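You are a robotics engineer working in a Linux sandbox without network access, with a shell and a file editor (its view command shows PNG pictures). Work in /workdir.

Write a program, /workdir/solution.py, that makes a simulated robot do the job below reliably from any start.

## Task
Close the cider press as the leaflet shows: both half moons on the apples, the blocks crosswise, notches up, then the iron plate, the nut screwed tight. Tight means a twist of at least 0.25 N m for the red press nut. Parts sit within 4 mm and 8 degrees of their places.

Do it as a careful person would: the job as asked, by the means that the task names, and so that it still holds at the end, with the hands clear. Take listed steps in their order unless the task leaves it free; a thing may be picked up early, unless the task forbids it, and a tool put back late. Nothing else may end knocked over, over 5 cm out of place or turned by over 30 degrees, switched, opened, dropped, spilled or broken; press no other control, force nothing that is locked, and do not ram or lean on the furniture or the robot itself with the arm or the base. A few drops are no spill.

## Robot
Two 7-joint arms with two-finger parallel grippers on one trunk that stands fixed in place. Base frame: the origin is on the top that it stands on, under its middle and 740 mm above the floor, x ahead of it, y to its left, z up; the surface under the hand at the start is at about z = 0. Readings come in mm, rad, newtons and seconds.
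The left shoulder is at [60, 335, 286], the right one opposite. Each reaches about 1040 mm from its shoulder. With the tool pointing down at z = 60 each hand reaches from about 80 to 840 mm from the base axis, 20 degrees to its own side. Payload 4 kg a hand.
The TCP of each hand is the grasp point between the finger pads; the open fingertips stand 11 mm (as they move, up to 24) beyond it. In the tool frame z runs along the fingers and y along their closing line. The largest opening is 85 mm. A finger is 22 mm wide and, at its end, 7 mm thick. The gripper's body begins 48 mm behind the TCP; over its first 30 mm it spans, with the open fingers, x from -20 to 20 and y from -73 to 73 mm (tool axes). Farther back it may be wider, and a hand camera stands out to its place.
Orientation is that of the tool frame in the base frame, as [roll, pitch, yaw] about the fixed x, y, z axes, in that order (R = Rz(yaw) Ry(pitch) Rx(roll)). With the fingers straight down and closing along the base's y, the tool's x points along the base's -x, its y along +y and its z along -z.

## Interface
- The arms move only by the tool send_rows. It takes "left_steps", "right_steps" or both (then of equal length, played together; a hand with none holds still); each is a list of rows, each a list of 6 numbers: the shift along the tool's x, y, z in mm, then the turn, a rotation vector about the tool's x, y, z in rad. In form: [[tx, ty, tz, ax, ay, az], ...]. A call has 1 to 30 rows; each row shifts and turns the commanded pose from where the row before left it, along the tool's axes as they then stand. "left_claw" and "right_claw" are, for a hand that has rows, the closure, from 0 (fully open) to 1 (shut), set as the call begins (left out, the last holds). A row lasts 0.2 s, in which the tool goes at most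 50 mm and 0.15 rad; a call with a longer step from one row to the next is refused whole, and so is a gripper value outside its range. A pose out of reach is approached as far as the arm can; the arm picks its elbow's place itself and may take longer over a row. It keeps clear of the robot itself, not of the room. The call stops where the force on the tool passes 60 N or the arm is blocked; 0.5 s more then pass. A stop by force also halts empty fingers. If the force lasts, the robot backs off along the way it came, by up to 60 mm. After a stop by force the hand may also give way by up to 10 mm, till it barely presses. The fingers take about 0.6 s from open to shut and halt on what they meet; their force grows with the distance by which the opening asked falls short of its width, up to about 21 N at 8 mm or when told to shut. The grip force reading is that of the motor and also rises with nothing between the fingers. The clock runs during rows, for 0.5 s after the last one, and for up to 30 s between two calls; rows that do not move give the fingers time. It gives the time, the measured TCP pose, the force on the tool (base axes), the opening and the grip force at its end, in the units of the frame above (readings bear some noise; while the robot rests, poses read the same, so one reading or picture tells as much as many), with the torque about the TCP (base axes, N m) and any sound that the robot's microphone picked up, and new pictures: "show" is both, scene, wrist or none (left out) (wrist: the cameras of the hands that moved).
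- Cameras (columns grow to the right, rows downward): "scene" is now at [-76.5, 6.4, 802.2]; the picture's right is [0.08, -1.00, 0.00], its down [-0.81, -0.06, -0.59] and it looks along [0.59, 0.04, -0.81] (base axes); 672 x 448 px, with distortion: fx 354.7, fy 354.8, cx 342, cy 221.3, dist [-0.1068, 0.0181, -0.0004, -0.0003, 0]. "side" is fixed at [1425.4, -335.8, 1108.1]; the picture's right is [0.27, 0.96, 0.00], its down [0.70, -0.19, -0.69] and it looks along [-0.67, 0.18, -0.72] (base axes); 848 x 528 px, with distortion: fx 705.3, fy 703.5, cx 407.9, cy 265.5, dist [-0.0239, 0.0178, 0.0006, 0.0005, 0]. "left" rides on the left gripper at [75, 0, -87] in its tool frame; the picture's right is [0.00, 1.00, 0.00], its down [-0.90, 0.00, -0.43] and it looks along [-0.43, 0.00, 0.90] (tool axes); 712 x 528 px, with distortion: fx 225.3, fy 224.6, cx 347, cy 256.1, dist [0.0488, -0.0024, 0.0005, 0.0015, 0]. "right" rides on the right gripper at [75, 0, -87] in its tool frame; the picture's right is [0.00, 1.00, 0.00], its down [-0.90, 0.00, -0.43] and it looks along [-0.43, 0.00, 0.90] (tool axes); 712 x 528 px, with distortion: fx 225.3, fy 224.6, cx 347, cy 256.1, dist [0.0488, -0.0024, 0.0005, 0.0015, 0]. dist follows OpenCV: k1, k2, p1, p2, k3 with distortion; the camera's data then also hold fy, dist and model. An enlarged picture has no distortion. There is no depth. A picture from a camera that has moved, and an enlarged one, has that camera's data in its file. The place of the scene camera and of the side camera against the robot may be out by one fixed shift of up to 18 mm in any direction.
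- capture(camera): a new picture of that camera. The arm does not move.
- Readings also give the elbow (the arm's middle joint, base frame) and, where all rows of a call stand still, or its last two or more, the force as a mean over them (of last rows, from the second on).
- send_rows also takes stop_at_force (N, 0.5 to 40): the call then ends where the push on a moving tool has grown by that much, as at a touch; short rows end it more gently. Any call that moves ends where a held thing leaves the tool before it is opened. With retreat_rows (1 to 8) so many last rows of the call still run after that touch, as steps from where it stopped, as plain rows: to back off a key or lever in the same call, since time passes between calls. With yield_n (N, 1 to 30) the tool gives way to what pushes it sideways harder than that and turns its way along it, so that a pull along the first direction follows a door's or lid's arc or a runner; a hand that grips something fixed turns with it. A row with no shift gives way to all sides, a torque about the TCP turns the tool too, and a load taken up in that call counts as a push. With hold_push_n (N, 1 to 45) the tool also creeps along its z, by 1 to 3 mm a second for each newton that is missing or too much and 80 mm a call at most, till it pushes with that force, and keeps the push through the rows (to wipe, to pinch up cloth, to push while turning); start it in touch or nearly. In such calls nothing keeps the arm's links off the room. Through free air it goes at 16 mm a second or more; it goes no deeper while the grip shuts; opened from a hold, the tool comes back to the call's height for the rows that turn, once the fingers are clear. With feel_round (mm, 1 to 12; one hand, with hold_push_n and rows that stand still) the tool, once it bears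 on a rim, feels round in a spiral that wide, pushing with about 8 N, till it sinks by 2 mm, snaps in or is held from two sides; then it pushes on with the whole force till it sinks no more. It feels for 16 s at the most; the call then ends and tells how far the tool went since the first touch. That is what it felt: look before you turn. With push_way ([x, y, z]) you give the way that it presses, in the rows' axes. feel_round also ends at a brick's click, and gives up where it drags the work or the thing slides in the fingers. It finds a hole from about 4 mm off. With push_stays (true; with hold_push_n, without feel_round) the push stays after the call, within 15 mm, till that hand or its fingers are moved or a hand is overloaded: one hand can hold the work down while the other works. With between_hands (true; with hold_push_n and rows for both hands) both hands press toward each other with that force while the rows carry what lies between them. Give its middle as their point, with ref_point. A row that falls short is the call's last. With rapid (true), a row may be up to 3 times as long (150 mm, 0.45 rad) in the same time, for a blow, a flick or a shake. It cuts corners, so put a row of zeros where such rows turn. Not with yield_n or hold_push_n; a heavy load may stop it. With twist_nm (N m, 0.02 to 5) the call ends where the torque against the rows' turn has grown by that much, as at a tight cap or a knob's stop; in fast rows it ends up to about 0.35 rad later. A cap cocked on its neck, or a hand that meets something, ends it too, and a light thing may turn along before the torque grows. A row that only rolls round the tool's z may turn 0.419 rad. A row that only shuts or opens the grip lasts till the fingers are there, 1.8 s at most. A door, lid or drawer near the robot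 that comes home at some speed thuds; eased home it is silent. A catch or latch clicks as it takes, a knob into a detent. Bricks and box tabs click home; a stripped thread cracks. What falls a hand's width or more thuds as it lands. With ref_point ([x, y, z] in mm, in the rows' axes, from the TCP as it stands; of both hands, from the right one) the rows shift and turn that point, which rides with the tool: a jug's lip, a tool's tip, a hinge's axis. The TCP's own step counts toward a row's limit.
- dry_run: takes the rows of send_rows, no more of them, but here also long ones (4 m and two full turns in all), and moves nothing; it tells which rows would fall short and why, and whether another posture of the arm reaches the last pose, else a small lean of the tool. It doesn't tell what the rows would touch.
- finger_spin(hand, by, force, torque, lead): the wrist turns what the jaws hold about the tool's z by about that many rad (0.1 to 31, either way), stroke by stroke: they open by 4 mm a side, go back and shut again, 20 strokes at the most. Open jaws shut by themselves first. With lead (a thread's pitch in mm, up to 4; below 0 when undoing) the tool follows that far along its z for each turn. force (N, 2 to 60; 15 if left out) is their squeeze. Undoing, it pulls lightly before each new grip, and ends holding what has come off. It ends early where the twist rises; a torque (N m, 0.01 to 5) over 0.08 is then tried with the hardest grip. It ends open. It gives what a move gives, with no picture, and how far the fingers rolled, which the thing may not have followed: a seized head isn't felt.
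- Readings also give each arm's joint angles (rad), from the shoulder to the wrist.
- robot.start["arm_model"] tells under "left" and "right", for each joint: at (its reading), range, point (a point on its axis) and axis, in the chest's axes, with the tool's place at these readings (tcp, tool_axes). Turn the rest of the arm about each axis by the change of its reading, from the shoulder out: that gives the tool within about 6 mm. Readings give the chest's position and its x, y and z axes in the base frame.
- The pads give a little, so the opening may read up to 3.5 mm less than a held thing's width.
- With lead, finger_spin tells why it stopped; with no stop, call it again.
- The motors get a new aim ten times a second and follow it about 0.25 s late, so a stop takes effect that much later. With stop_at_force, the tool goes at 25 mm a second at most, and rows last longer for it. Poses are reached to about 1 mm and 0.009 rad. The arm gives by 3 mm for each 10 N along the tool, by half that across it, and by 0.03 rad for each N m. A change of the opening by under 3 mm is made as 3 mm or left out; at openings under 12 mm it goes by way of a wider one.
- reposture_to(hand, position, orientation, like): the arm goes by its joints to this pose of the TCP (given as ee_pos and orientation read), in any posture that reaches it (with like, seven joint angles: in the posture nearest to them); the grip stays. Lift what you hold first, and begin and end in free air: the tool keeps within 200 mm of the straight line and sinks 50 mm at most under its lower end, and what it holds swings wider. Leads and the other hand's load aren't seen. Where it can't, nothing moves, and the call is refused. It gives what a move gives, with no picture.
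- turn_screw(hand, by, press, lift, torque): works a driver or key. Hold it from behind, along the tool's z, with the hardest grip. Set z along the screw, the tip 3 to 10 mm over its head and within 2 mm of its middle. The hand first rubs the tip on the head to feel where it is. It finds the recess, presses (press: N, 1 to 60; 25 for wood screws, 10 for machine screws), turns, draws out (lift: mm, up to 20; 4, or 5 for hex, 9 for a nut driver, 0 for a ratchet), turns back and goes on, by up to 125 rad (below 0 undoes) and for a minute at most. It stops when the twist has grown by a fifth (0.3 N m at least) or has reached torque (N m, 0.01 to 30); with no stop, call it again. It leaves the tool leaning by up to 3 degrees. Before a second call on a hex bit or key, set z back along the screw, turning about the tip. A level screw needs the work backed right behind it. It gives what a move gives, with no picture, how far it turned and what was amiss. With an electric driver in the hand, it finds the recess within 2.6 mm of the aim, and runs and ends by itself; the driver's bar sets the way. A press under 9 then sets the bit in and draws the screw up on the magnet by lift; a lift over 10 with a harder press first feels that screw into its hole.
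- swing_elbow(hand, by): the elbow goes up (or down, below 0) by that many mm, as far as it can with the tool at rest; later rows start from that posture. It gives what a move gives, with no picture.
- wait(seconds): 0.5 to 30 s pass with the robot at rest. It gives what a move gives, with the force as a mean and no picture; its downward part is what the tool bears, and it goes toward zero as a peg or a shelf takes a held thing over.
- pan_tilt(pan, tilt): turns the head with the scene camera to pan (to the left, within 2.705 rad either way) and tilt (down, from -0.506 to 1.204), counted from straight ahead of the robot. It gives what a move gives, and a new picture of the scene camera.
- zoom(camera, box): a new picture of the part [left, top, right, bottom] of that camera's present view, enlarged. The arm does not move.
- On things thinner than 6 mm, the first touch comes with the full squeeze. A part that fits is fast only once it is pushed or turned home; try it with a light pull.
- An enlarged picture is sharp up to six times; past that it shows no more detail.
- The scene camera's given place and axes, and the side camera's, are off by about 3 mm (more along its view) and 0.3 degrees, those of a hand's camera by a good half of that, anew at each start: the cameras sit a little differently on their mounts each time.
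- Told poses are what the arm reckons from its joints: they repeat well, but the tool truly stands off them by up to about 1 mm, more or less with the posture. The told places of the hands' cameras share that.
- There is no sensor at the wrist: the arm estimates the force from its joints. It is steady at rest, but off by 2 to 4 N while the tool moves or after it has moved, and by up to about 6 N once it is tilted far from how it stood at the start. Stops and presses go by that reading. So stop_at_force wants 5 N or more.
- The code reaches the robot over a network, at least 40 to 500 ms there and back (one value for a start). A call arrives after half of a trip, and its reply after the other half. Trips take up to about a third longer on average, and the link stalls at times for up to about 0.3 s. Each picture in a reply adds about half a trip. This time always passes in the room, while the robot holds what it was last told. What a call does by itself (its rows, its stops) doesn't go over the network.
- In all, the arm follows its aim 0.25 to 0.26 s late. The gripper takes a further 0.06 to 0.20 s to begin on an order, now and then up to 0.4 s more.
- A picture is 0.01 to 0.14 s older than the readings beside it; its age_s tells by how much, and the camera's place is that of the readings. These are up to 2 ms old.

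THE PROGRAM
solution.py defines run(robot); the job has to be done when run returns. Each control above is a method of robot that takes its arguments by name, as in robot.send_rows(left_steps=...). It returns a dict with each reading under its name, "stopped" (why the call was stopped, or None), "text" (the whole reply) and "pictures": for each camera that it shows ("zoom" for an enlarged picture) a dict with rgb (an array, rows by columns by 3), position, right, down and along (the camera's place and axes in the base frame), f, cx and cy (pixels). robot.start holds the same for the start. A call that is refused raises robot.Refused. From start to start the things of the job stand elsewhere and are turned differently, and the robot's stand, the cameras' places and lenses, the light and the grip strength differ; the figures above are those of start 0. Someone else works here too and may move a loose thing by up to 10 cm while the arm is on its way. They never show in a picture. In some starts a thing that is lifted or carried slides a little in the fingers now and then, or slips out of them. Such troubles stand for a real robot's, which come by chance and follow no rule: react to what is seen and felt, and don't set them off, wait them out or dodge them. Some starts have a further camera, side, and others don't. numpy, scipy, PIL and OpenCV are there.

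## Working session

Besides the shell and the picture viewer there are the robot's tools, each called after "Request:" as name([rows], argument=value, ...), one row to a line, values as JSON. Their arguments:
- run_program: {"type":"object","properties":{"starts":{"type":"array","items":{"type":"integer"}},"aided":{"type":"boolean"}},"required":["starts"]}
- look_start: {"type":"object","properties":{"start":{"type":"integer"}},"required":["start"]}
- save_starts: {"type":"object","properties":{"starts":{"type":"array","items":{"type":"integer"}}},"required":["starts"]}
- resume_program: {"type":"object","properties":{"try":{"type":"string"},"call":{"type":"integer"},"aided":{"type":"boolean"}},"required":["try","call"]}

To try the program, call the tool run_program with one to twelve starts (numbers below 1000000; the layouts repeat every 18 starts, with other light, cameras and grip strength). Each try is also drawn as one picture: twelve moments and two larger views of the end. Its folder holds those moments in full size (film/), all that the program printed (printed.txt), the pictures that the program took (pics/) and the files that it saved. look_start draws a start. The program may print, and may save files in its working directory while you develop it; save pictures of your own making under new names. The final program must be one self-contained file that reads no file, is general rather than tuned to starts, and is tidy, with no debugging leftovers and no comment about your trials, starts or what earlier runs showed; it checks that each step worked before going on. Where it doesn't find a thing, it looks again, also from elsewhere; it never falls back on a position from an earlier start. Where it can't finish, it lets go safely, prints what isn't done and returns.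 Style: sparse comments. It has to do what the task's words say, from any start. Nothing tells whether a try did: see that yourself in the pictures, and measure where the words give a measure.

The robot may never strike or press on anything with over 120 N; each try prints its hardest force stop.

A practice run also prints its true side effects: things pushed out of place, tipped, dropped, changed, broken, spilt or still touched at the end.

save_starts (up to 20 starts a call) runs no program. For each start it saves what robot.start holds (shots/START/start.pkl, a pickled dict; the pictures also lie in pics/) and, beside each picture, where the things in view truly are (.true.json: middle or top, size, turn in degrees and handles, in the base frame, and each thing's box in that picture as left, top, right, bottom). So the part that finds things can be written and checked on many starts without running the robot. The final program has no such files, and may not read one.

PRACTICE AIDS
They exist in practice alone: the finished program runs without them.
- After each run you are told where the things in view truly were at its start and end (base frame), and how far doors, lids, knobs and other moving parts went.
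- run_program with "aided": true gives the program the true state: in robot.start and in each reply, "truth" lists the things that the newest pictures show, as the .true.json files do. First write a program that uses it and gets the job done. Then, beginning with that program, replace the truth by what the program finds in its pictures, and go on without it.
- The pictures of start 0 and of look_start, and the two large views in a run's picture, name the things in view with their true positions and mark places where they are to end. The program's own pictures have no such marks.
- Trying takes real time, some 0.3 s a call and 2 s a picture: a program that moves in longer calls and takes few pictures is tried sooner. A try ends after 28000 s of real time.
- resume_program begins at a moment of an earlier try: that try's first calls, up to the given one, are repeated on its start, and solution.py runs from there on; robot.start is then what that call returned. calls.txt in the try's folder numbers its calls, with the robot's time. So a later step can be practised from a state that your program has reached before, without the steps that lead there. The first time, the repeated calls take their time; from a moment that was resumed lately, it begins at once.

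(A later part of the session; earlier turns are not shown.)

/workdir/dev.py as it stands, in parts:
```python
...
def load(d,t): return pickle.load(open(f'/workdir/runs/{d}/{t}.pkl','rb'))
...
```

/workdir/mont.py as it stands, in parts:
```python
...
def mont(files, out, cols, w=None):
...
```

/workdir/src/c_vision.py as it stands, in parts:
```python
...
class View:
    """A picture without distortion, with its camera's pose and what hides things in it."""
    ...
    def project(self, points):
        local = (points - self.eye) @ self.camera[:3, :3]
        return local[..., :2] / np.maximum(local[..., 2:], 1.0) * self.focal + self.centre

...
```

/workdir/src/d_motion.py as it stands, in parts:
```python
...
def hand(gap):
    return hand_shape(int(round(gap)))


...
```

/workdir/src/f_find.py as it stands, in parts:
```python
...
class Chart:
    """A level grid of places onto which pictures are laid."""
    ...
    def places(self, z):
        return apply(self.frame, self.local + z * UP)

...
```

```bash
cd /workdir && cat src/f_find.py
```

```text
# ---------------------------------------------------------------- finding things

class Chart:
    """A level grid of places onto which pictures are laid."""

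    def __init__(self, frame, x, y, pitch):
        self.frame, self.pitch = frame, pitch
        self.local = np.dstack(np.meshgrid(np.arange(*x, pitch), np.arange(*y, pitch), 0.0))

    def places(self, z):
        return apply(self.frame, self.local + z * UP)

    def tone(self, view, z):
        """The picture's tones at the height z, and where it has any."""
        places = self.places(z)
        pixels = view.project(places).astype(np.float32)
        blur = 0.4 * self.pitch * view.scale(places.mean((0, 1)))
        tone = cv2.GaussianBlur(view.tone, (0, 0), blur) if blur > 0.9 else view.tone
        inside = ((pixels > 2) & (pixels < view.size - 3)).all(2)
        return cv2.remap(tone, pixels, None, cv2.INTER_LINEAR, borderMode=cv2.BORDER_REPLICATE), inside

    def edge_field(self, view, z):
        """Edges as vectors of twice their angle, so that both sides of a thing count alike."""
        tone, inside = self.tone(view, z)
        dx, dy = (cv2.Sobel(tone, -1, *order, scale=0.25) for order in ((1, 0), (0, 1)))
        power = (dx * dx + dy * dy).sum(2)
        field = np.dstack([(dx * dx - dy * dy).sum(2), 2 * (dx * dy).sum(2)])
        field *= (inside / (power + 0.07 ** 2 + 0.4 * cv2.GaussianBlur(power, (0, 0), 2)))[..., None]
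        return cv2.GaussianBlur(field, (0, 0), 0.7)

    def edge_score(self, field, points, tangents):
        """How well these edges suit the field with their origin at each place."""
        cells = np.round(points[:, :2] / self.pitch).astype(int)
        half = np.abs(cells).max()
        angle = 2 * np.arctan2(tangents[:, 1], tangents[:, 0]) + np.pi
        stencil = np.zeros((2 * half + 1, 2 * half + 1, 2), np.float32)
        np.add.at(stencil, (cells[:, 1] + half, cells[:, 0] + half), np.c_[np.cos(angle), np.sin(angle)])
        return sum(cv2.filter2D(field[..., k], -1, stencil[..., k], borderType=cv2.BORDER_CONSTANT)
                   for k in (0, 1)) / len(points)

    def ring_mean(self, values, inner, outer):
        half = int(outer / self.pitch)
        radius = np.hypot(*np.mgrid[-half:half + 1, -half:half + 1]) * self.pitch
        stencil = ((radius >= inner) & (radius <= outer)).astype(np.float32)
        return cv2.filter2D(values.astype(np.float32), -1, stencil / stencil.sum())

    def peaks(self, score, count, spacing):
        """Rows and columns of the highest peaks."""
        size = 2 * int(spacing / self.pitch) + 1
        rows, columns = np.nonzero(score >= cv2.dilate(score, np.ones((size, size), np.uint8)))
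        return [(rows[k], columns[k]) for k in np.argsort(-score[rows, columns])[:count]]


def redness(tone):
    return np.clip((tone[..., 1] - 1.2 * tone[..., 2] - 0.5) / 0.6, 0, 1)


def press_guesses(view, around, span):
    """Places where a picture shows bright pulp in a darker basket on a red tray."""
    chart = Chart(shift(*around[:2]), (-span, span), (-span, span), 3.0)
    tone, inside = chart.tone(view, PULP + 8)
    contrast = chart.ring_mean(tone[..., 0], 0, 60) - chart.ring_mean(tone[..., 0], 70, 84)
    tray, shown = chart.tone(view, 48)
    red = np.minimum(chart.ring_mean(redness(tray) * shown, 88, 106), 0.2)
    score = np.tanh(contrast) * (0.02 + red) * inside
    return [(chart.places(0)[peak], score[peak]) for peak in chart.peaks(score, 3, 60)]


def press_from_above(view, guess):
    """The fit of the press, but for a turn by whole staves, to a view into its basket."""
    shape, fits = SHAPES["press"], []
    chart = Chart(shift(*guess[:2]), (-180, 180), (-180, 180), 1.5)
    field, top = chart.edge_field(view, RIM), np.abs(shape.points[:, 2] - RIM) < 1
    for yaw in range(0, 18, 3):
        score = chart.edge_score(field, *(apply(turn("z", yaw), v[top]) for v in (shape.points, shape.tangents)))
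        start = shift(*chart.places(0)[chart.peaks(score, 1, 20)[0]]) @ turn("z", yaw)
        fits.append(fit(shape, start, [view], (4, 4, 8, 0.2, 0.2, 2)))
    return surest(fits)


def press_heading(views, press):
    """The press turned by whole staves so that its spout lies as the pictures show; None if they don't."""
    def red(where):
        spout = apply(where, box((-3, 3), (-127, -122, -117), (49.5,)))
        pixels = [(v, v.project(spout[v.sees(spout, [(SHAPES["press"], where)])]).astype(int)) for v in views]
        return np.concatenate([[0], *(redness(v.tone[p[:, 1], p[:, 0]]) for v, p in pixels)]).mean()

    best = max((press @ turn("z", 18 * k) for k in range(20)), key=red)
    return best if red(best) > 0.55 else None


class Lie:
    """A way in which a part lies, with the edges that it then shows at about one height."""

    def __init__(self, kind, rot, low, high, yaws):
        self.kind, self.yaws = kind, yaws
        shape = SHAPES[kind]
        self.pose = rot @ shift(*-shape.middle)
        self.pose = shift(z=-apply(self.pose, shape.skin)[:, 2].min()) @ self.pose
        points, tangents = shape.edges(apply(inv(self.pose), 1e4 * UP))
        points, tangents = apply(self.pose, points), apply(rot, tangents)
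        keep = (points[:, 2] > low) & (points[:, 2] < high) & (np.abs(tangents[:, 2]) < 0.3)
        self.points, self.tangents, self.height = points[keep], tangents[keep], points[keep, 2].mean()

    def guesses(self, view, chart, floor, count):
        """Scores and poses for the part lying so at the height of this floor."""
        field = chart.edge_field(view, floor + self.height)
        scores = np.array([chart.edge_score(field, *(apply(turn("z", yaw), v) for v in (self.points, self.tangents)))
                           for yaw in self.yaws])
        best = scores.max(0)
        red = chart.ring_mean(redness(chart.tone(view, floor + self.height)[0]), 9, 17)
        best *= red if self.kind == "nut" else 1 - red
        return [(best[peak], chart.frame @ shift(*chart.local[peak] + floor * UP)
                 @ turn("z", self.yaws[scores[:, peak[0], peak[1]].argmax()]) @ self.pose)
                for peak in chart.peaks(best, count, 12)]


LIES = [Lie("moon", np.eye(4), 11.95, 18, range(0, 360, 6)),
        Lie("block", np.eye(4), 19, 25, range(0, 180, 6)),
        Lie("plate", np.eye(4), 7, 9, [0]),
        Lie("nut", np.eye(4), 14, 25, range(0, 180, 9))]
COUNTS = {"moon": 2, "block": 6, "plate": 1, "nut": 1}


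def hover_height(shape, where, board):
    """How far a part is above the board or the table."""
    points = apply(inv(board) @ where, shape.skin)
    over = ((points[:, :2] > BOARD.min(0)) & (points[:, :2] < BOARD.max(0))).all(1)
    return (points[:, 2] - BOARD_TOP * over).min()


def levelled(part):
    """The part's pose with its steepest axis set upright."""
    axis = max(np.vstack([part.where[:3, :3].T, -part.where[:3, :3].T]), key=lambda a: a[2])
    step = unit(np.cross(axis, UP)) * np.arccos(min(axis[2], 1))
    return nudged(part.where @ shift(*part.shape.middle), np.r_[0, 0, 0, step]) @ shift(*-part.shape.middle)


def resting_starts(shape, guess, view, board):
    """The guess, as it is and tipped over the board's edge, each let down along its line of sight."""
    starts, middle = [], apply(guess, shape.middle)
    axes = np.vstack([guess[:3, :2].T, board[:3, :2].T])
    for step in np.radians(17) * np.vstack([np.zeros(3), axes, -axes]):
        start = nudged(guess @ shift(*shape.middle), np.r_[0, 0, 0, step]) @ shift(*-shape.middle)
        fall = hover_height(shape, start, board)
        starts.append((fall, shift(*view.ground(view.project(middle), middle[2] - fall) - middle) @ start))
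    return [start for fall, start in starts if fall > starts[0][0] - 2.3]


def recognise(kind, starts, views, others, play=(5, 5, 4, 8, 8, 6)):
    """The best fit from these starts, whichever side is up."""
    shape = SHAPES[kind]
    best = surest(fit(shape, start, views, play, (7, 4, 2.5, 1.5), others) for start in starts)
    if best.share < 0.15:
        return best
    return surest(fit(shape, best.where @ turn("x", roll), views, play, (4, 2.5, 1.5, 1), others) for roll in ROLLS[kind])


def overlap(a, b):
    """The share of the smaller part's inside that lies in the other."""
    return max(y.shape.contains(apply(inv(y.where) @ x.where, 0.8 * x.shape.skin + 0.2 * x.shape.middle)).mean()
               for x, y in ((a, b), (b, a)))


def parts_in(view, centre, span, board, others, kinds):
    """The parts that a picture shows round a place on the board or the table, each with its share."""
    chart = Chart(board, (centre[0] - span, centre[0] + span), (centre[1] - span, centre[1] + span), 2.0)
    room, found = Room(others), []
    for lie in (lie for lie in LIES if lie.kind in kinds):
        shape = SHAPES[lie.kind]
        for score, guess in lie.guesses(view, chart, 9, 2 * COUNTS[lie.kind]):
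            if score < 0.22 or room.clearance(apply(guess, [shape.middle])) < 0:
                continue
            best = recognise(lie.kind, resting_starts(shape, guess, view, board), [view], others)
            shown = view.sees(apply(best.where, shape.skin[::5]), others).mean()
            if best.share > 0.25 and shown > 0.7 and abs(hover_height(shape, best.where, board)) < 8:
                found.append((best.share * (0.6 + 0.4 * shown), Part(lie.kind, best.where)))
    return found


def best_parts(found, wanted, least):
    """The best of the parts found that don't lie in each other, as many of each kind as are wanted."""
    parts = []
    for share, part in sorted(found, key=lambda f: -f[0]):
        if (share > least and sum(p.kind == part.kind for p in parts) < wanted[part.kind]
                and all(overlap(part, p) < 0.1 for p in parts)):
            parts.append(part)
    return parts
```

```bash
cd /workdir && cat src/g_job.py
```

```text
# ---------------------------------------------------------------- the job

class Changed(Trouble):
    """A part lies otherwise than was thought, and is now known better."""


class Bench:
    """What is known about the things on the table, and the looking that keeps it true."""

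    def __init__(self, robot):
        readings = dict(robot.start)
        self.robot = robot
        self.arms = [Arm(name, robot, readings) for name in HANDS]
        self.arms[0].other, self.arms[1].other = self.arms[::-1]
        self.press = self.board = None
        self.loose, self.stack = [], []

    def planner(self):
        if self.board is None:
            return Planner(self.arms, [(SHAPES["unknown"], np.eye(4))], [])
        fixed = [(SHAPES["press"], self.press), (SHAPES["board"], self.board), (SHAPES["leaflet"], self.board)]
        return Planner(self.arms, fixed + [p.body for p in self.stack], self.loose)

    def room(self, without=None):
        return self.planner().room(without)

    def bodies(self, without=None):
        return [(SHAPES["press"], self.press)] + [p.body for p in self.stack + self.loose if p is not without]

    def on_press(self, where):
        return np.hypot(*(where - self.press)[:2, 3]) < 110 and where[2, 3] > 90

    def park(self, arm):
        if not arm.parked:
            arm.travel(shift(400, arm.side * 560, 420) @ tool_down(0), self.room())
            arm.unwind()
            arm.parked = True

    def use(self, arm):
        self.park(arm.other)
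        arm.parked = False

    def go_over(self, arms, target, distance, **choices):
        """Bring the camera of the first of these arms that can over the target. Returns that arm."""
        for arm in arms:
            goal = arm.viewpoint(target, distance, self.room(), **choices)
            if goal is not None:
                self.use(arm)
                arm.travel(goal, self.room())
                return arm
        return None

    def nearest_arms(self, target):
        return sorted(self.arms, key=lambda arm: np.linalg.norm(arm.chain.shoulder - target))

    # -- the press

    def press_sightings(self):
        """Places where the press may stand, seen from the head and then from the hands."""
        views = itertools.chain(
            (View(self.arms[0].call("pan_tilt", pan=pan, tilt=0.9)["pictures"]["scene"]) for pan in (0.1, 0.6, -0.5)),
            (arm.picture() for y in (250, -200, 0) for target in [np.array([500.0, y, RIM])]
             for arm in [self.go_over(self.nearest_arms(target), target, 400)] if arm))
        for view in views:
            yield from (place for place, score in press_guesses(view, (500, 0), 600) if score > 0.06)

    def find_press(self):
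        for place in itertools.chain([] if self.press is None else [self.press[:3, 3]], self.press_sightings()):
            top = place * (1, 1, 0) + RIM * UP
            arm = self.go_over(self.nearest_arms(top), top, 290)
            if arm is not None:
                view = arm.picture(top, 190)
                seen = press_from_above(view, place)
                log('press', place, seen.share, seen.where); shot(view, [(SHAPES['press'], seen.where)], 'press')
                where = press_heading([view], seen.where) if seen.share > 0.35 else None
                if where is not None:
                    self.move_press(shift(*where[:2, 3]) @ turn("z", heading(where)))
                    return
        raise Trouble("the press was not found")

    def move_press(self, where):
        if self.board is None:
            self.board = where
        for part in self.stack + [p for p in self.loose if self.on_press(p.where)]:
            part.where = where @ inv(self.press) @ part.where
        self.press = where

    def fit_press(self, view, play, others=()):
        return fit(SHAPES["press"], self.press, [view], (play, play, play, 0.1, 0.1, 1),
                   (1.5 * play, play, 1.5, 1), [p.body for p in self.stack] + list(others))

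    def anchor(self, view, others=()):
        """Take the press to stand where this picture shows it."""
        seen = self.fit_press(view, 2.5, others)
        log('  press', seen.share, inv(self.press) @ seen.where)
        if seen.share < 0.3:
            shot(view, [(SHAPES['press'], seen.where)], 'nopress')
            raise Trouble("the press is not where it was")
        self.move_press(shift(*seen.where[:3, 3]) @ turn("z", heading(seen.where)))

    def calibrate(self, arm):
        """Find how the hand's camera sits on its mount from views of the press with the hand turned."""
        rows, sides = [np.c_[np.zeros((3, 2)), 0.1 * np.eye(3)]], [np.zeros(3)]
        top = apply(self.press, RIM * UP)
        for heads in ((0, 20, -20), (110, 130, 90), (-110, -130, -90)):
            if self.go_over([arm], top, 240, heads=heads):
                seen = self.fit_press(arm.picture(top, 100), 5)
                log('  calib', seen.share, inv(self.press) @ seen.where)
                if seen.share > 0.4:
                    rows.append(np.c_[np.eye(3)[:, :2], -arm.tool[:3, :3]])
                    sides.append(seen.where[:3, 3])
        if len(rows) > 1:
            solution = np.linalg.lstsq(np.vstack(rows), np.concatenate(sides), rcond=None)[0]
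            log('  offset', arm.name, solution, np.vstack(rows) @ solution - np.concatenate(sides))
            arm.camera_offset = arm.camera_offset + solution[2:]
            self.move_press(shift(*solution[:2]) @ turn("z", heading(self.press)))
        arm.calibrated = True

    # -- the loose parts

    def scan(self, x, y, arms):
        """Look at the board round a place in its frame. Returns the parts found, with their shares."""
        target = apply(self.board, (x, y, 20))
        for arm in arms:
            if not arm.calibrated:
                self.calibrate(arm)
            if self.go_over([arm], target, 470):
                break
        else:
            return []
        found, others = [], [(SHAPES["press"], self.press)] + [p.body for p in self.stack]
        for centre in itertools.product((x - 115, x + 115), (y - 115, y + 115)):
            view = arm.picture(apply(self.board, (*centre, 20)), 185)
            new = parts_in(view, centre, 180, self.board, others, self.wanted())
            shot(view, [p.body for _, p in new], 'tile')
            found += new
        return found

    def wanted(self):
        counts = {kind: n - sum(p.kind == kind for p in self.stack) for kind, n in COUNTS.items()}
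        return {kind: n for kind, n in counts.items() if n}

    def survey(self):
        """Find all parts that are not yet on the press, from more places as long as one is missing."""
        wanted, found = self.wanted(), []
        rounds = ([(230, -70), (-230, -70)], [(0, -200), (-330, -170), (330, -170)], [(-330, 40), (330, 40)])
        for places in rounds:
            for x, y in sorted(places, key=lambda at: self.nearest_arms(apply(self.board, (*at, 0)))[0].parked):
                found += self.scan(x, y, self.nearest_arms(apply(self.board, (x, y, 0))))
            parts = best_parts(found, wanted, 0.4)
            if len(parts) == sum(wanted.values()):
                break
        self.loose = best_parts(found, wanted, 0.33)
        log('survey', [(p.kind[0], round(s, 2)) for s, p in sorted(found, key=lambda f: -f[0]) if p in self.loose],
            'rest', [(p.kind[0], round(s, 2)) for s, p in found if all(overlap(p, q) < 0.1 for q in self.loose)])

    def locate(self, arm, part):
        """Measure a part and its neighbours from close by."""
        view = arm.picture(part.middle, 85)
        starts = [part.where]
        if not self.on_press(part.where):
            starts += resting_starts(part.shape, levelled(part), view, self.board)
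        seen = recognise(part.kind, starts, [view], self.bodies(part), (5, 5, 3, 5, 5, 6))
        log('  locate', seen.share, inv(part.where) @ seen.where, 'gap %.1f' % hover_height(part.shape, seen.where, self.board)); shot(view, [(part.shape, seen.where)], 'locate')
        if seen.share < 0.35:
            raise Trouble(f"the {part.kind} is not where it was")
        distance, angle = apart(part.where @ shift(*part.shape.middle), seen.where @ shift(*part.shape.middle))
        part.where = seen.where
        if distance > 8 or angle > 8:
            raise Changed


class Job(Bench):
    """The handling of the parts."""

    def __init__(self, robot):
        super().__init__(robot)
        self.held = None
        self.tight = False

    def inspect_hold(self, arm, part, view):
        """Take the grip to be as the picture shows it."""
        tool, grip = arm.tool, arm.grip
        pads = tool @ shift(z=fingertip(grip.width) - 6)
        for swings in ((0,), (-12, 12, -25, 25, -40, 40, -60, 60)):
            seen = surest(fit(part.shape, pads @ turn("y", swing) @ inv(pads) @ tool @ inv(grip.tool), [view],
                              (5, 1, 5, 2, 8, 2), (8, 4, 2.5, 1.5, 1), self.bodies(part), tool[:3, :3]) for swing in swings)
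            if seen.share > 0.45:
                break
        log('  hold', seen.share, inv(tool) @ seen.where @ grip.tool, 'gap', arm.gap); shot(view, [(part.shape, seen.where)], 'hold')
        if seen.share < 0.3:
            raise Trouble(f"the {part.kind} does not sit in the fingers as expected")
        part.where = seen.where
        arm.grip = Grip(part.kind, inv(seen.where) @ tool, grip.width)

    def take(self, plan):
        arm, part, grip = plan.arm, plan.part, plan.grip
        self.use(arm)
        arm.travel(part.where @ grip.tool @ shift(z=-BACK), self.room(), plan.opening)
        self.locate(arm, part)
        cost, opening = self.planner().taking(arm, part, part.where, grip)
        if not np.isfinite(cost):
            raise Changed
        tool = part.where @ grip.tool
        stopped = (arm.straight(tool @ shift(z=-BACK), gap=opening) or arm.settle(tool @ shift(z=-32))
                   or arm.straight(tool, 5, stop_at_force=10))
        log('  at', stopped, inv(tool) @ arm.tool, arm.read('contact_force'))
        if not stopped:
            arm.set_gap(0)
        log('  shut', arm.gap, arm.read('grip_force'), arm.read('contact_force'))
        if stopped or not arm.holds(grip):
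            arm.set_gap(opening)
            arm.straight(arm.tool @ shift(z=-BACK))
            raise Trouble(f"the fingers did not get the {part.kind}")
        arm.grip, self.held = grip, part
        rise = SPINDLE_TOP + 14 - part.where[2, 3] if part.kind in ("plate", "nut") and self.on_press(part.where) else 40
        stopped = arm.straight(shift(z=rise) @ tool, 10)
        if stopped:
            raise Trouble(f"the {part.kind} did not come up: {stopped}")
        self.inspect_hold(arm, part, arm.picture(apply(arm.tool @ inv(grip.tool), part.shape.middle), 80))

    def lower(self, arm, part, target, high):
        """From the pose `high` of the part, ease it down onto the target and let go."""
        cost, drop = self.planner().leaving(arm, part, target, arm.grip)
        if not np.isfinite(cost):
            raise Trouble(f"the {part.kind} has slid too far in the fingers")
        goal = shift(z=drop) @ target @ arm.grip.tool
        stopped = arm.settle(high @ arm.grip.tool) or arm.straight(goal, 4, stop_at_force=8)
        log('  down', drop, stopped, inv(goal) @ arm.tool, arm.read('contact_force'))
        if not arm.holds(arm.grip):
            raise Trouble(f"the {part.kind} slipped out")
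        if stopped and arm.tool[2, 3] > goal[2, 3] + 3:
            arm.straight(high @ arm.grip.tool)
            raise Trouble(f"the {part.kind} met something on its way down")
        self.let_go(arm)
        part.where = target

    def let_go(self, arm):
        arm.set_gap(arm.grip.width + 8)
        arm.grip = self.held = None
        back = arm.tool @ shift(z=-25)
        arm.play(between(arm.tool, back, 8, 0.1) + between(back, shift(z=45) @ back, 15, 0.1) + [shift(z=45) @ back])

    def lay_down(self, arm, part, target):
        high = shift(z=35) @ target
        arm.travel(high @ arm.grip.tool, self.room(part))
        self.inspect_hold(arm, part, arm.picture(apply(high, part.shape.middle), 80))
        self.lower(arm, part, target, high)

    def fitted(self, seat):
        """A block's seat in the base frame, moved to where the parts under it leave room."""
        seat = self.press @ seat
        below = self.stack[2 * (len(self.stack) // 2 - 1):][:2]
        marks = [apply(inv(seat) @ p.where, [(x, 30 * (p.kind == "moon"), 0) for x in (-26, 26)]) for p in below]
        a, b = (m[np.abs(m[:, 1]).argmin()] for m in marks)
        slope = (b[1] - a[1]) / (b[0] - a[0])
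        return seat @ shift(y=a[1] - slope * a[0]) @ turn("z", np.degrees(slope))

    def set_on_press(self, arm, part, seat):
        """Put the held part on a seat, which is given in the frame of the press."""
        def poses():
            target = self.fitted(seat) if part.kind == "block" else self.press @ seat
            top = shift(z=SPINDLE_TOP + 14 - apply(target, part.shape.skin)[:, 2].min()) @ target
            if part.kind in ("plate", "nut"):
                return target, top, [top]
            high = shift(z=32) @ target
            outward = shift(*10 * unit((apply(target, part.shape.middle) - self.press[:3, 3]) * (1, 1, 0)))
            return target, high, [outward @ top, outward @ high]

        for k in range(len(poses()[2])):
            station = poses()[2][k]
            arm.travel(station @ arm.grip.tool, self.room(part))
            view = arm.picture([apply(station, part.shape.middle), apply(self.press, RIM * UP)], 85)
            self.inspect_hold(arm, part, view)
            self.anchor(view, [part.body])
        self.lower(arm, part, *poses()[:2])

    def misfit(self, part, seat):
        """Whether a part lies too far from a seat."""
        off = inv(self.press @ seat) @ part.where
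        way = apply(off, part.shape.middle) - part.shape.middle
        spin = {"moon": wrap(heading(off)), "block": wrap(heading(off), 180)}.get(part.kind, 0)
        low, high = (-13, 4) if part.kind == "nut" else (-2.5, 1.8)
        return np.hypot(*way[:2]) > 3 or not low < way[2] < high or tilt(off) > 3 or abs(spin) > 5

    def confirm(self, arm, part, seat):
        """Measure the part just put on the press; it joins the stack if it lies on its seat."""
        view = arm.picture([part.middle, apply(self.press, RIM * UP)], 85)
        self.anchor(view, [part.body])
        seen = recognise(part.kind, [part.where], [view], self.bodies(part), (3, 3, 2.5, 3, 3, 4))
        shot(view, [(part.shape, seen.where), (SHAPES['press'], self.press)], 'placed')
        log('  PLACED', seen.share, inv(self.press @ seat) @ seen.where)
        if seen.share < 0.35:
            raise Trouble(f"the {part.kind} does not lie where it was put")
        part.where = seen.where
        if self.misfit(part, seat):
            raise Changed
        part.seat = seat
        self.loose.remove(part)
        self.stack.append(part)

    def open_seats(self):
        """The kind of part that comes next and its free seats; None if all are taken."""
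        for kind, seats in layers():
            free = [s for s in seats if all(p.kind != kind or self.misfit(p, s) for p in self.stack)]
            if free:
                return kind, free
        return None

    def move_part(self, kind, seats):
        """Bring one part nearer to its seat."""
        strays = sorted((p for p in self.loose if self.on_press(p.where)), key=lambda p: -p.middle[2])
        planner = self.planner()
        if strays and (len(strays) > 1 or strays[0].kind != kind):
            plans = (planner.transfer([(p, p.where)], rests) for p in strays for rests in planner.asides(p, self.board))
            plan, direct = next(filter(None, plans), None), False
            if plan is None:
                raise Trouble("a part that is in the way can't be taken off the press")
        else:
            parts = strays or [p for p in self.loose if p.kind == kind]
            if not parts:
                raise Trouble(f"a {kind} is missing")
            plan, direct = planner.choose(parts, [self.press @ seat for seat in seats], self.board)
        seat = inv(self.press) @ plan.target
        log(kind.upper(), plan.arm.name, direct, 'cost', plan.cost, 'area', plan.grip.area, plan.part.middle, 'lean %.0f/%.0f' % (off_plumb(plan.part.where @ plan.grip.tool), off_plumb(plan.target @ plan.grip.tool)))
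        self.take(plan)
        if direct:
            self.set_on_press(plan.arm, plan.part, seat)
            self.confirm(plan.arm, plan.part, seat)
        else:
            self.lay_down(plan.arm, plan.part, plan.target)

    # -- the nut

    def wrench(self, arm, nut):
        """The tool pose on the nut's hub from which half a turn comes easiest, and its strain."""
        options = []
        for head in heading(nut.where) - 28 + np.array([0, 180]):
            tool = shift(*nut.where[:3, 3] + (7 + fingertip(36)) * UP) @ tool_down(head)
            (start, strain), (end, more) = arm.posture(tool), arm.posture(tool @ turn("z", 180))
            if start is not None and end is not None and end[6] > start[6]:
                options.append((strain + more, tool))
        return min(options, key=lambda o: o[0], default=(np.inf, None))

    def measure_nut(self, arm, nut):
        view = arm.picture(nut.middle, 65)
        seen = surest(fit(nut.shape, nut.where @ turn("z", spin), [view], (2, 2, 2, 1, 1, 8), others=self.bodies(nut))
                      for spin in range(-90, 90, 12))
        log('  nut', seen.share, inv(self.press) @ seen.where)
        if seen.share < 0.35:
            shot(view, [(nut.shape, seen.where)], 'nonut')
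            raise Trouble("the nut is not where it was")
        nut.where = shift(*seen.where[:3, 3]) @ turn("z", heading(seen.where))

    def twist(self, arm, degrees, rows, **options):
        steps = [[0, 0, 0, 0, 0, float(np.radians(degrees) / rows)]] * rows + [[0] * 6] * 2
        return arm.call("send_rows", **{arm.name + "_steps": steps}, **options)["stopped"]

    def tighten(self):
        """Screw the nut down in half turns until it holds the twist asked."""
        plate, nut = self.stack[-2:]
        arm = min(self.arms, key=lambda a: self.wrench(a, nut)[0] + a.parked)
        self.use(arm)
        idle = []
        for stroke in range(30):
            tool = self.wrench(arm, nut)[1]
            if tool is None:
                raise Trouble("no arm can turn the nut")
            above = shift(z=30) @ tool
            if stroke:
                spin = wrap(heading(arm.tool) - heading(above) + 180) - 180
                self.twist(arm, spin, 9)
            else:
                arm.travel(shift(z=25) @ above, self.room(), 52)
            self.measure_nut(arm, nut)
            tool = shift(*nut.where[:3, 3] + (7 + fingertip(36)) * UP) @ tool_down(heading(tool) + wrap(heading(nut.where) - 28 - heading(tool), 180))
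            idle.append(arm.read("wrist_torque")[2])
            if arm.settle(shift(z=24) @ tool) or arm.straight(tool, 5, stop_at_force=10):
                raise Trouble("the fingers did not get round the nut")
            arm.set_gap(0)
            before = heading(arm.tool)
            stopped = self.twist(arm, 180, 22, hold_push_n=5, twist_nm=TWIST)
            play = nut.where[2, 3] - apply(plate.where, 26 * UP)[2]
            log('  stroke', stroke, stopped, 'play', play, arm.read('wrist_torque'), arm.read('contact_force'), arm.gap, arm.joints)
            if stopped and play < 2.5:
                self.tight = self.holds_twist(arm, np.mean(idle))
            nut.where = nut.where @ turn("z", heading(arm.tool) - before)
            arm.set_gap(52)
            arm.straight(shift(z=32) @ arm.tool, 11)
            if self.tight:
                self.measure_nut(arm, nut)
                return
        raise Trouble("the nut does not come tight")

    def holds_twist(self, arm, idle):
        """Turn on by small steps until the twist, read at rest, shows the nut to be tight."""
        twists = []
        for _ in range(12):
            self.twist(arm, 1.5, 1)
            twists.append(arm.read("wrist_torque")[2] - idle)
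            log('  twist', twists[-1], idle)
            if len(twists) > 1 and min(twists[-2:]) > TWIST - 0.1:
                return True
        return False

    # -- the whole

    def free_hands(self):
        """Put down what is held, and open empty fingers."""
        for arm in self.arms:
            if arm.grip is not None and arm.holds(arm.grip):
                part, planner = self.held, self.planner()
                for rests in planner.asides(part, self.board):
                    cost, rest = min(((planner.leaving(arm, part, rest, arm.grip)[0] + off_plumb(rest @ arm.grip.tool) / 20, rest)
                                      for rest in rests), key=lambda o: o[0])
                    if np.isfinite(cost):
                        self.lay_down(arm, part, rest)
                        break
            if arm.grip is not None and not arm.holds(arm.grip):
                self.loose.remove(self.held)
                arm.grip = self.held = None

    def work(self):
        for arm in self.arms:
            arm.unwind()
        lost = True
        for _ in range(45):
            try:
                self.free_hands()
                if lost:
                    if self.press is None:
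                        for arm in self.arms:
                            self.park(arm)
                    self.find_press()
                    self.survey()
                    lost = False
                if self.tight:
                    return
                seats = self.open_seats()
                if seats is None:
                    self.tighten()
                else:
                    self.move_part(*seats)
            except Changed:
                log('CHANGED')
            except Trouble as trouble:
                log('TROUBLE', trouble)
                print(f"Looking again: {trouble}")
                lost = True
                self.troubles += 1
                if self.troubles > 5:
                    return


TWIST = 0.5


def run(robot):
    job = Job(robot)
    job.troubles = 0; _clock[0] = job.arms[0].readings
    job.work()
    for arm in job.arms:
        job.park(arm)
    log('END', job.tight, len(job.stack))
    print("done" if job.tight else "NOT DONE")
```

```bash
cd /workdir && grep -v travel runs/014_start3/log.txt | head -70; ls runs/014_start3 | head -80; cat dev.py; cat mont.py
```

```text
5     unwound right [ 0.   -0.01  0.02  0.   -0.01 -0.    0.01]
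26 press [ 497. -108.    0.] 0.62 <500.9 -110.4 -1.3 | -0.0 0.0 9.0>
28   calib 0.75 <0.1 0.7 -1.0 | 0.0 -0.0 0.0>
32   calib 0.72 <-3.3 2.3 -0.7 | 0.0 -0.0 0.0>
40   calib 0.73 <-2.9 -2.0 -0.8 | 0.0 -0.0 0.0>
40   offset right [ 502.31 -112.23    1.67    1.64   -0.87] [ 0.17  0.16 -0.09  0.12  0.02  0.18 -0.03 -0.09 -0.14 -0.08  0.06 -0.03]
60   calib 0.76 <1.4 3.7 -0.1 | 0.0 -0.0 -0.1>
63   calib 0.76 <-1.2 3.5 -0.1 | 0.0 -0.0 -0.1>
70   calib 0.77 <1.4 0.3 -0.1 | -0.0 0.0 -0.1>
70   offset left [ 500.87 -113.46    1.64   -1.3    -0.08] [ 0.16 -0.13 -0.01  0.11 -0.1  -0.01 -0.12  0.03 -0.01  0.01  0.07  0.02]
72 survey [('p', np.float64(0.64)), ('b', np.float64(0.61)), ('b', np.float64(0.57)), ('b', np.float64(0.57)), ('b', np.float64(0.57)), ('b', np.float64(0.56)), ('n', np.float64(0.53)), ('m', np.float64(0.51)), ('b', np.float64(0.48)), ('m', np.float64(0.47))] rest []
72 MOON left True cost 0.88 area 352 [428.82 196.99  29.06] lean 2/0
82   locate 0.50 <0.7 0.2 -0.8 | 1.7 0.5 0.0> gap 1.7
88   at None <0.9 0.1 0.3 | -0.2 0.2 0.1> [ 0.5 -0.4  0.5]
89   shut 25.20 31.7 [ 0.3 -0.3  0.6]
91   hold 0.51 <-0.5 0.4 -0.2 | 0.3 -0.4 -0.1> gap 25.20
99   hold 0.48 <0.2 -0.2 0.4 | 0.1 0.0 0.1> gap 24.80
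99   press 0.72 <0.2 -0.3 -0.2 | 0.0 0.0 -0.1>
102   hold 0.51 <-0.2 -0.2 -0.5 | -0.8 0.3 -0.3> gap 24.80
102   press 0.68 <-0.3 -0.1 0.6 | -0.0 0.0 -0.0>
107   down 0.50 None <0.5 -0.4 -0.0 | -0.3 -0.1 0.3> [ 0.  -0.4  1. ]
111   press 0.71 <0.1 0.1 -0.3 | -0.0 0.0 0.0>
111   PLACED 0.50 <-0.6 -0.3 0.6 | 0.2 0.6 -0.4>
111 MOON left True cost 0.88 area 352 [546.76  79.54  26.24] lean 2/0
115   locate 0.51 <1.4 0.6 1.4 | 2.4 0.1 0.2> gap 1.2
122   at None <0.3 -0.3 -0.3 | 0.1 0.2 -0.0> [ 0.4 -0.4  1.4]
124   shut 24.80 32.1 [-0.3 -0.2  1.6]
125   hold 0.52 <-0.1 0.3 -0.1 | 0.4 0.1 -0.0> gap 24.80
136   hold 0.22 <8.5 -0.3 -2.5 | -0.2 -19.8 0.2> gap 24.80
136 TROUBLE the moon does not sit in the fingers as expected
142   hold 0.22 <10.1 -0.6 0.2 | -0.4 -16.8 -0.1> gap 24.80
142 TROUBLE the moon does not sit in the fingers as expected
144   hold 0.20 <9.2 -0.5 0.0 | -0.2 -15.5 -0.0> gap 24.80
144 TROUBLE the moon does not sit in the fingers as expected
146   hold 0.23 <8.9 -0.4 0.2 | -0.1 -14.6 -0.1> gap 24.80
146 TROUBLE the moon does not sit in the fingers as expected
148   hold 0.21 <10.9 -0.3 -0.3 | -0.2 -17.7 -0.1> gap 24.80
148 TROUBLE the moon does not sit in the fingers as expected
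149   hold 0.45 <0.1 -0.6 0.9 | -0.0 0.9 -0.0> gap 24.80
153   down 0.50 None <0.0 0.8 -1.1 | 0.0 -0.1 0.0> [0.9 1.3 2.3]
169 press [ 501.05 -113.21    0.15] 0.66 <502.4 -112.3 -1.3 | -0.0 -0.0 8.9>
185 survey [('p', np.float64(0.65)), ('b', np.float64(0.62)), ('b', np.float64(0.61)), ('b', np.float64(0.59)), ('b', np.float64(0.58)), ('b', np.float64(0.53)), ('m', np.float64(0.53)), ('b', np.float64(0.51)), ('n', np.float64(0.51))] rest []
185 MOON left True cost 0.88 area 352 [267.59  45.59  28.25] lean 3/0
194   locate 0.50 <-0.0 0.9 -0.6 | 2.0 -0.1 -0.2> gap 1.0
201   at stopped in row 7 (left hand): the force on the tool changed by as much as was asked; the commanded pose now lies on the row's line, as far along as the tool got <0.2 -1.1 -12.3 | 0.4 -0.4 -0.1> [ 0.4 -0.8  2.1]
201   shut 48.00 0.1 [ 0.4 -0.8  2.1]
204 TROUBLE the fingers did not get the moon
210 END False 1
calls.txt
film
film.png
log.txt
pics
printed.txt
s001_press.jpg
s001_press.pkl
s002_tile.jpg
s002_tile.pkl
s003_tile.jpg
s003_tile.pkl
s004_tile.jpg
s004_tile.pkl
s005_tile.jpg
s005_tile.pkl
s006_tile.jpg
s006_tile.pkl
s007_tile.jpg
s007_tile.pkl
s008_tile.jpg
s008_tile.pkl
s009_tile.jpg
s009_tile.pkl
s010_locate.jpg
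s010_locate.pkl
s011_hold.jpg
s011_hold.pkl
s012_hold.jpg
s012_hold.pkl
s013_hold.jpg
s013_hold.pkl
s014_placed.jpg
s014_placed.pkl
s015_locate.jpg
s015_locate.pkl
s016_hold.jpg
s016_hold.pkl
s017_hold.jpg
s017_hold.pkl
s018_hold.jpg
s018_hold.pkl
s019_hold.jpg
s019_hold.pkl
s020_hold.jpg
s020_hold.pkl
s021_hold.jpg
s021_hold.pkl
s022_hold.jpg
s022_hold.pkl
s023_press.jpg
s023_press.pkl
s024_tile.jpg
s024_tile.pkl
s025_tile.jpg
s025_tile.pkl
s026_tile.jpg
s026_tile.pkl
s027_tile.jpg
s027_tile.pkl
s028_tile.jpg
s028_tile.pkl
s029_tile.jpg
s029_tile.pkl
s030_tile.jpg
s030_tile.pkl
s031_tile.jpg
s031_tile.pkl
s032_locate.jpg
s032_locate.pkl
solution.py
import glob,pickle,json,time,sys,os
for _f in sorted(glob.glob('/workdir/src/[a-y]_*.py')): exec(compile(open(_f).read(),_f,'exec'))
from mont import mont
np.set_printoptions(precision=2,suppress=True,linewidth=170)
def load(d,t): return pickle.load(open(f'/workdir/runs/{d}/{t}.pkl','rb'))
def draw(view,items,im=None,col=(0,255,0)):
    im=view.rgb[...,::-1].copy() if im is None else im
    for shape,where in items:
        p,t=view.edges(shape,where)
        for u in view.project(apply(where,p)): cv2.circle(im,(int(u[0]*16),int(u[1]*16)),14,col,-1,cv2.LINE_AA,4)
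    return im
def desc(m): return f'{m[:3,3]} yaw {heading(m):.1f} tilt {tilt(m):.1f}'
import sys, cv2, numpy as np
def mont(files, out, cols, w=None):
    ims=[cv2.imread(f) if isinstance(f,str) else f for f in files]
    w=w or ims[0].shape[1]
    ims=[cv2.resize(i,(w,int(i.shape[0]*w/i.shape[1])),interpolation=cv2.INTER_AREA) for i in ims]
    h=max(i.shape[0] for i in ims)
    rows=(len(ims)+cols-1)//cols
    M=np.zeros((rows*h,cols*w,3),np.uint8)
    for k,i in enumerate(ims):
        M[k//cols*h:k//cols*h+i.shape[0],k%cols*w:k%cols*w+w]=i
    cv2.imwrite(out,M)
if __name__=='__main__':
    mont(sys.argv[4:],sys.argv[1],int(sys.argv[2]),int(sys.argv[3]))
```

```bash
cd /workdir && R=/workdir/runs/014_start3; ./py mont.py tmp/a.png 3 640 $R/s012_hold.jpg $R/s016_hold.jpg $R/s017_hold.jpg $R/s018_hold.jpg $R/s022_hold.jpg $R/s032_locate.jpg
```

```text
(no output)
```

View /workdir/tmp/a.png

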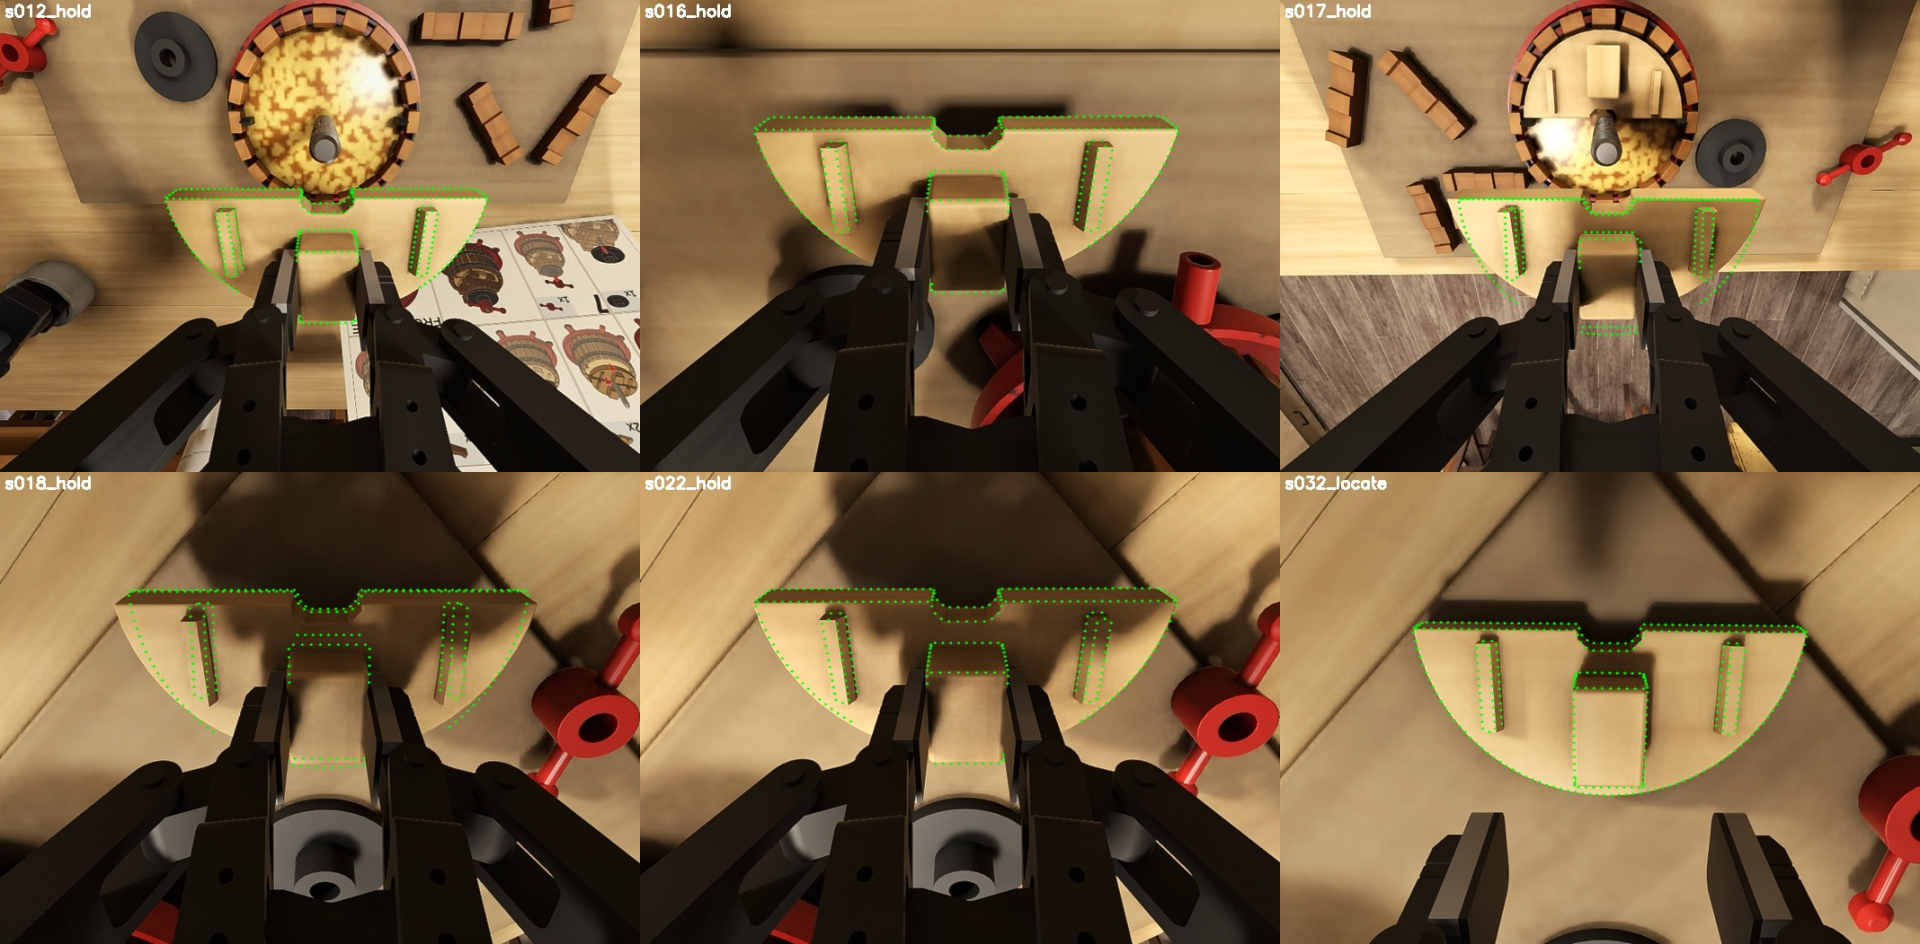

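```bash
cd /workdir && cat >> dev.py <<'EOF'
def loadshot(f):
    d=pickle.load(open(f,'rb')); d['rgb']=cv2.imdecode(d['jpg'],1)
    v=View(d,screens=[(hand(g),w) for g,w in d['screens']])
    return v,[(k,w) for k,w in d['items']]
EOF
cat > tmp/m1.py <<'EOF'
from dev import *
R='/workdir/runs/014_start3/'
ims=[]
for n in ('s016_hold','s032_locate','s014_placed'):
    v,items=loadshot(R+n+'.pkl')
    k,w=items[0]
    # rectify onto moon frame at z=12 and z=17
    for z in (12,17):
        ch=Chart(w,(-72,72),(-4,72),0.15)
        px=v.project(ch.places(z)).astype(np.float32)
        im=cv2.remap(v.rgb[...,::-1],px,None,cv2.INTER_CUBIC)
        for x in range(-70,71,10): cv2.line(im,(int((x+72)/.15),0),(int((x+72)/.15),12),(0,255,0),1)
        for x in (-45.5,-41,-39.5,39.5,41,45.5): cv2.line(im,(int((x+72)/.15),int(24/.15)),(int((x+72)/.15),int(28/.15)),(255,0,0),1)
        for y in (8,40): 
            for x in(-43,43): cv2.line(im,(int((x+68)/.15),int((y+4)/.15)),(int((x+76)/.15),int((y+4)/.15)),(255,0,0),1)
        ims.append(im)
mont(ims,'/workdir/tmp/a.png',2)
EOF
./py tmp/m1.py
```

```text
(no output)
```

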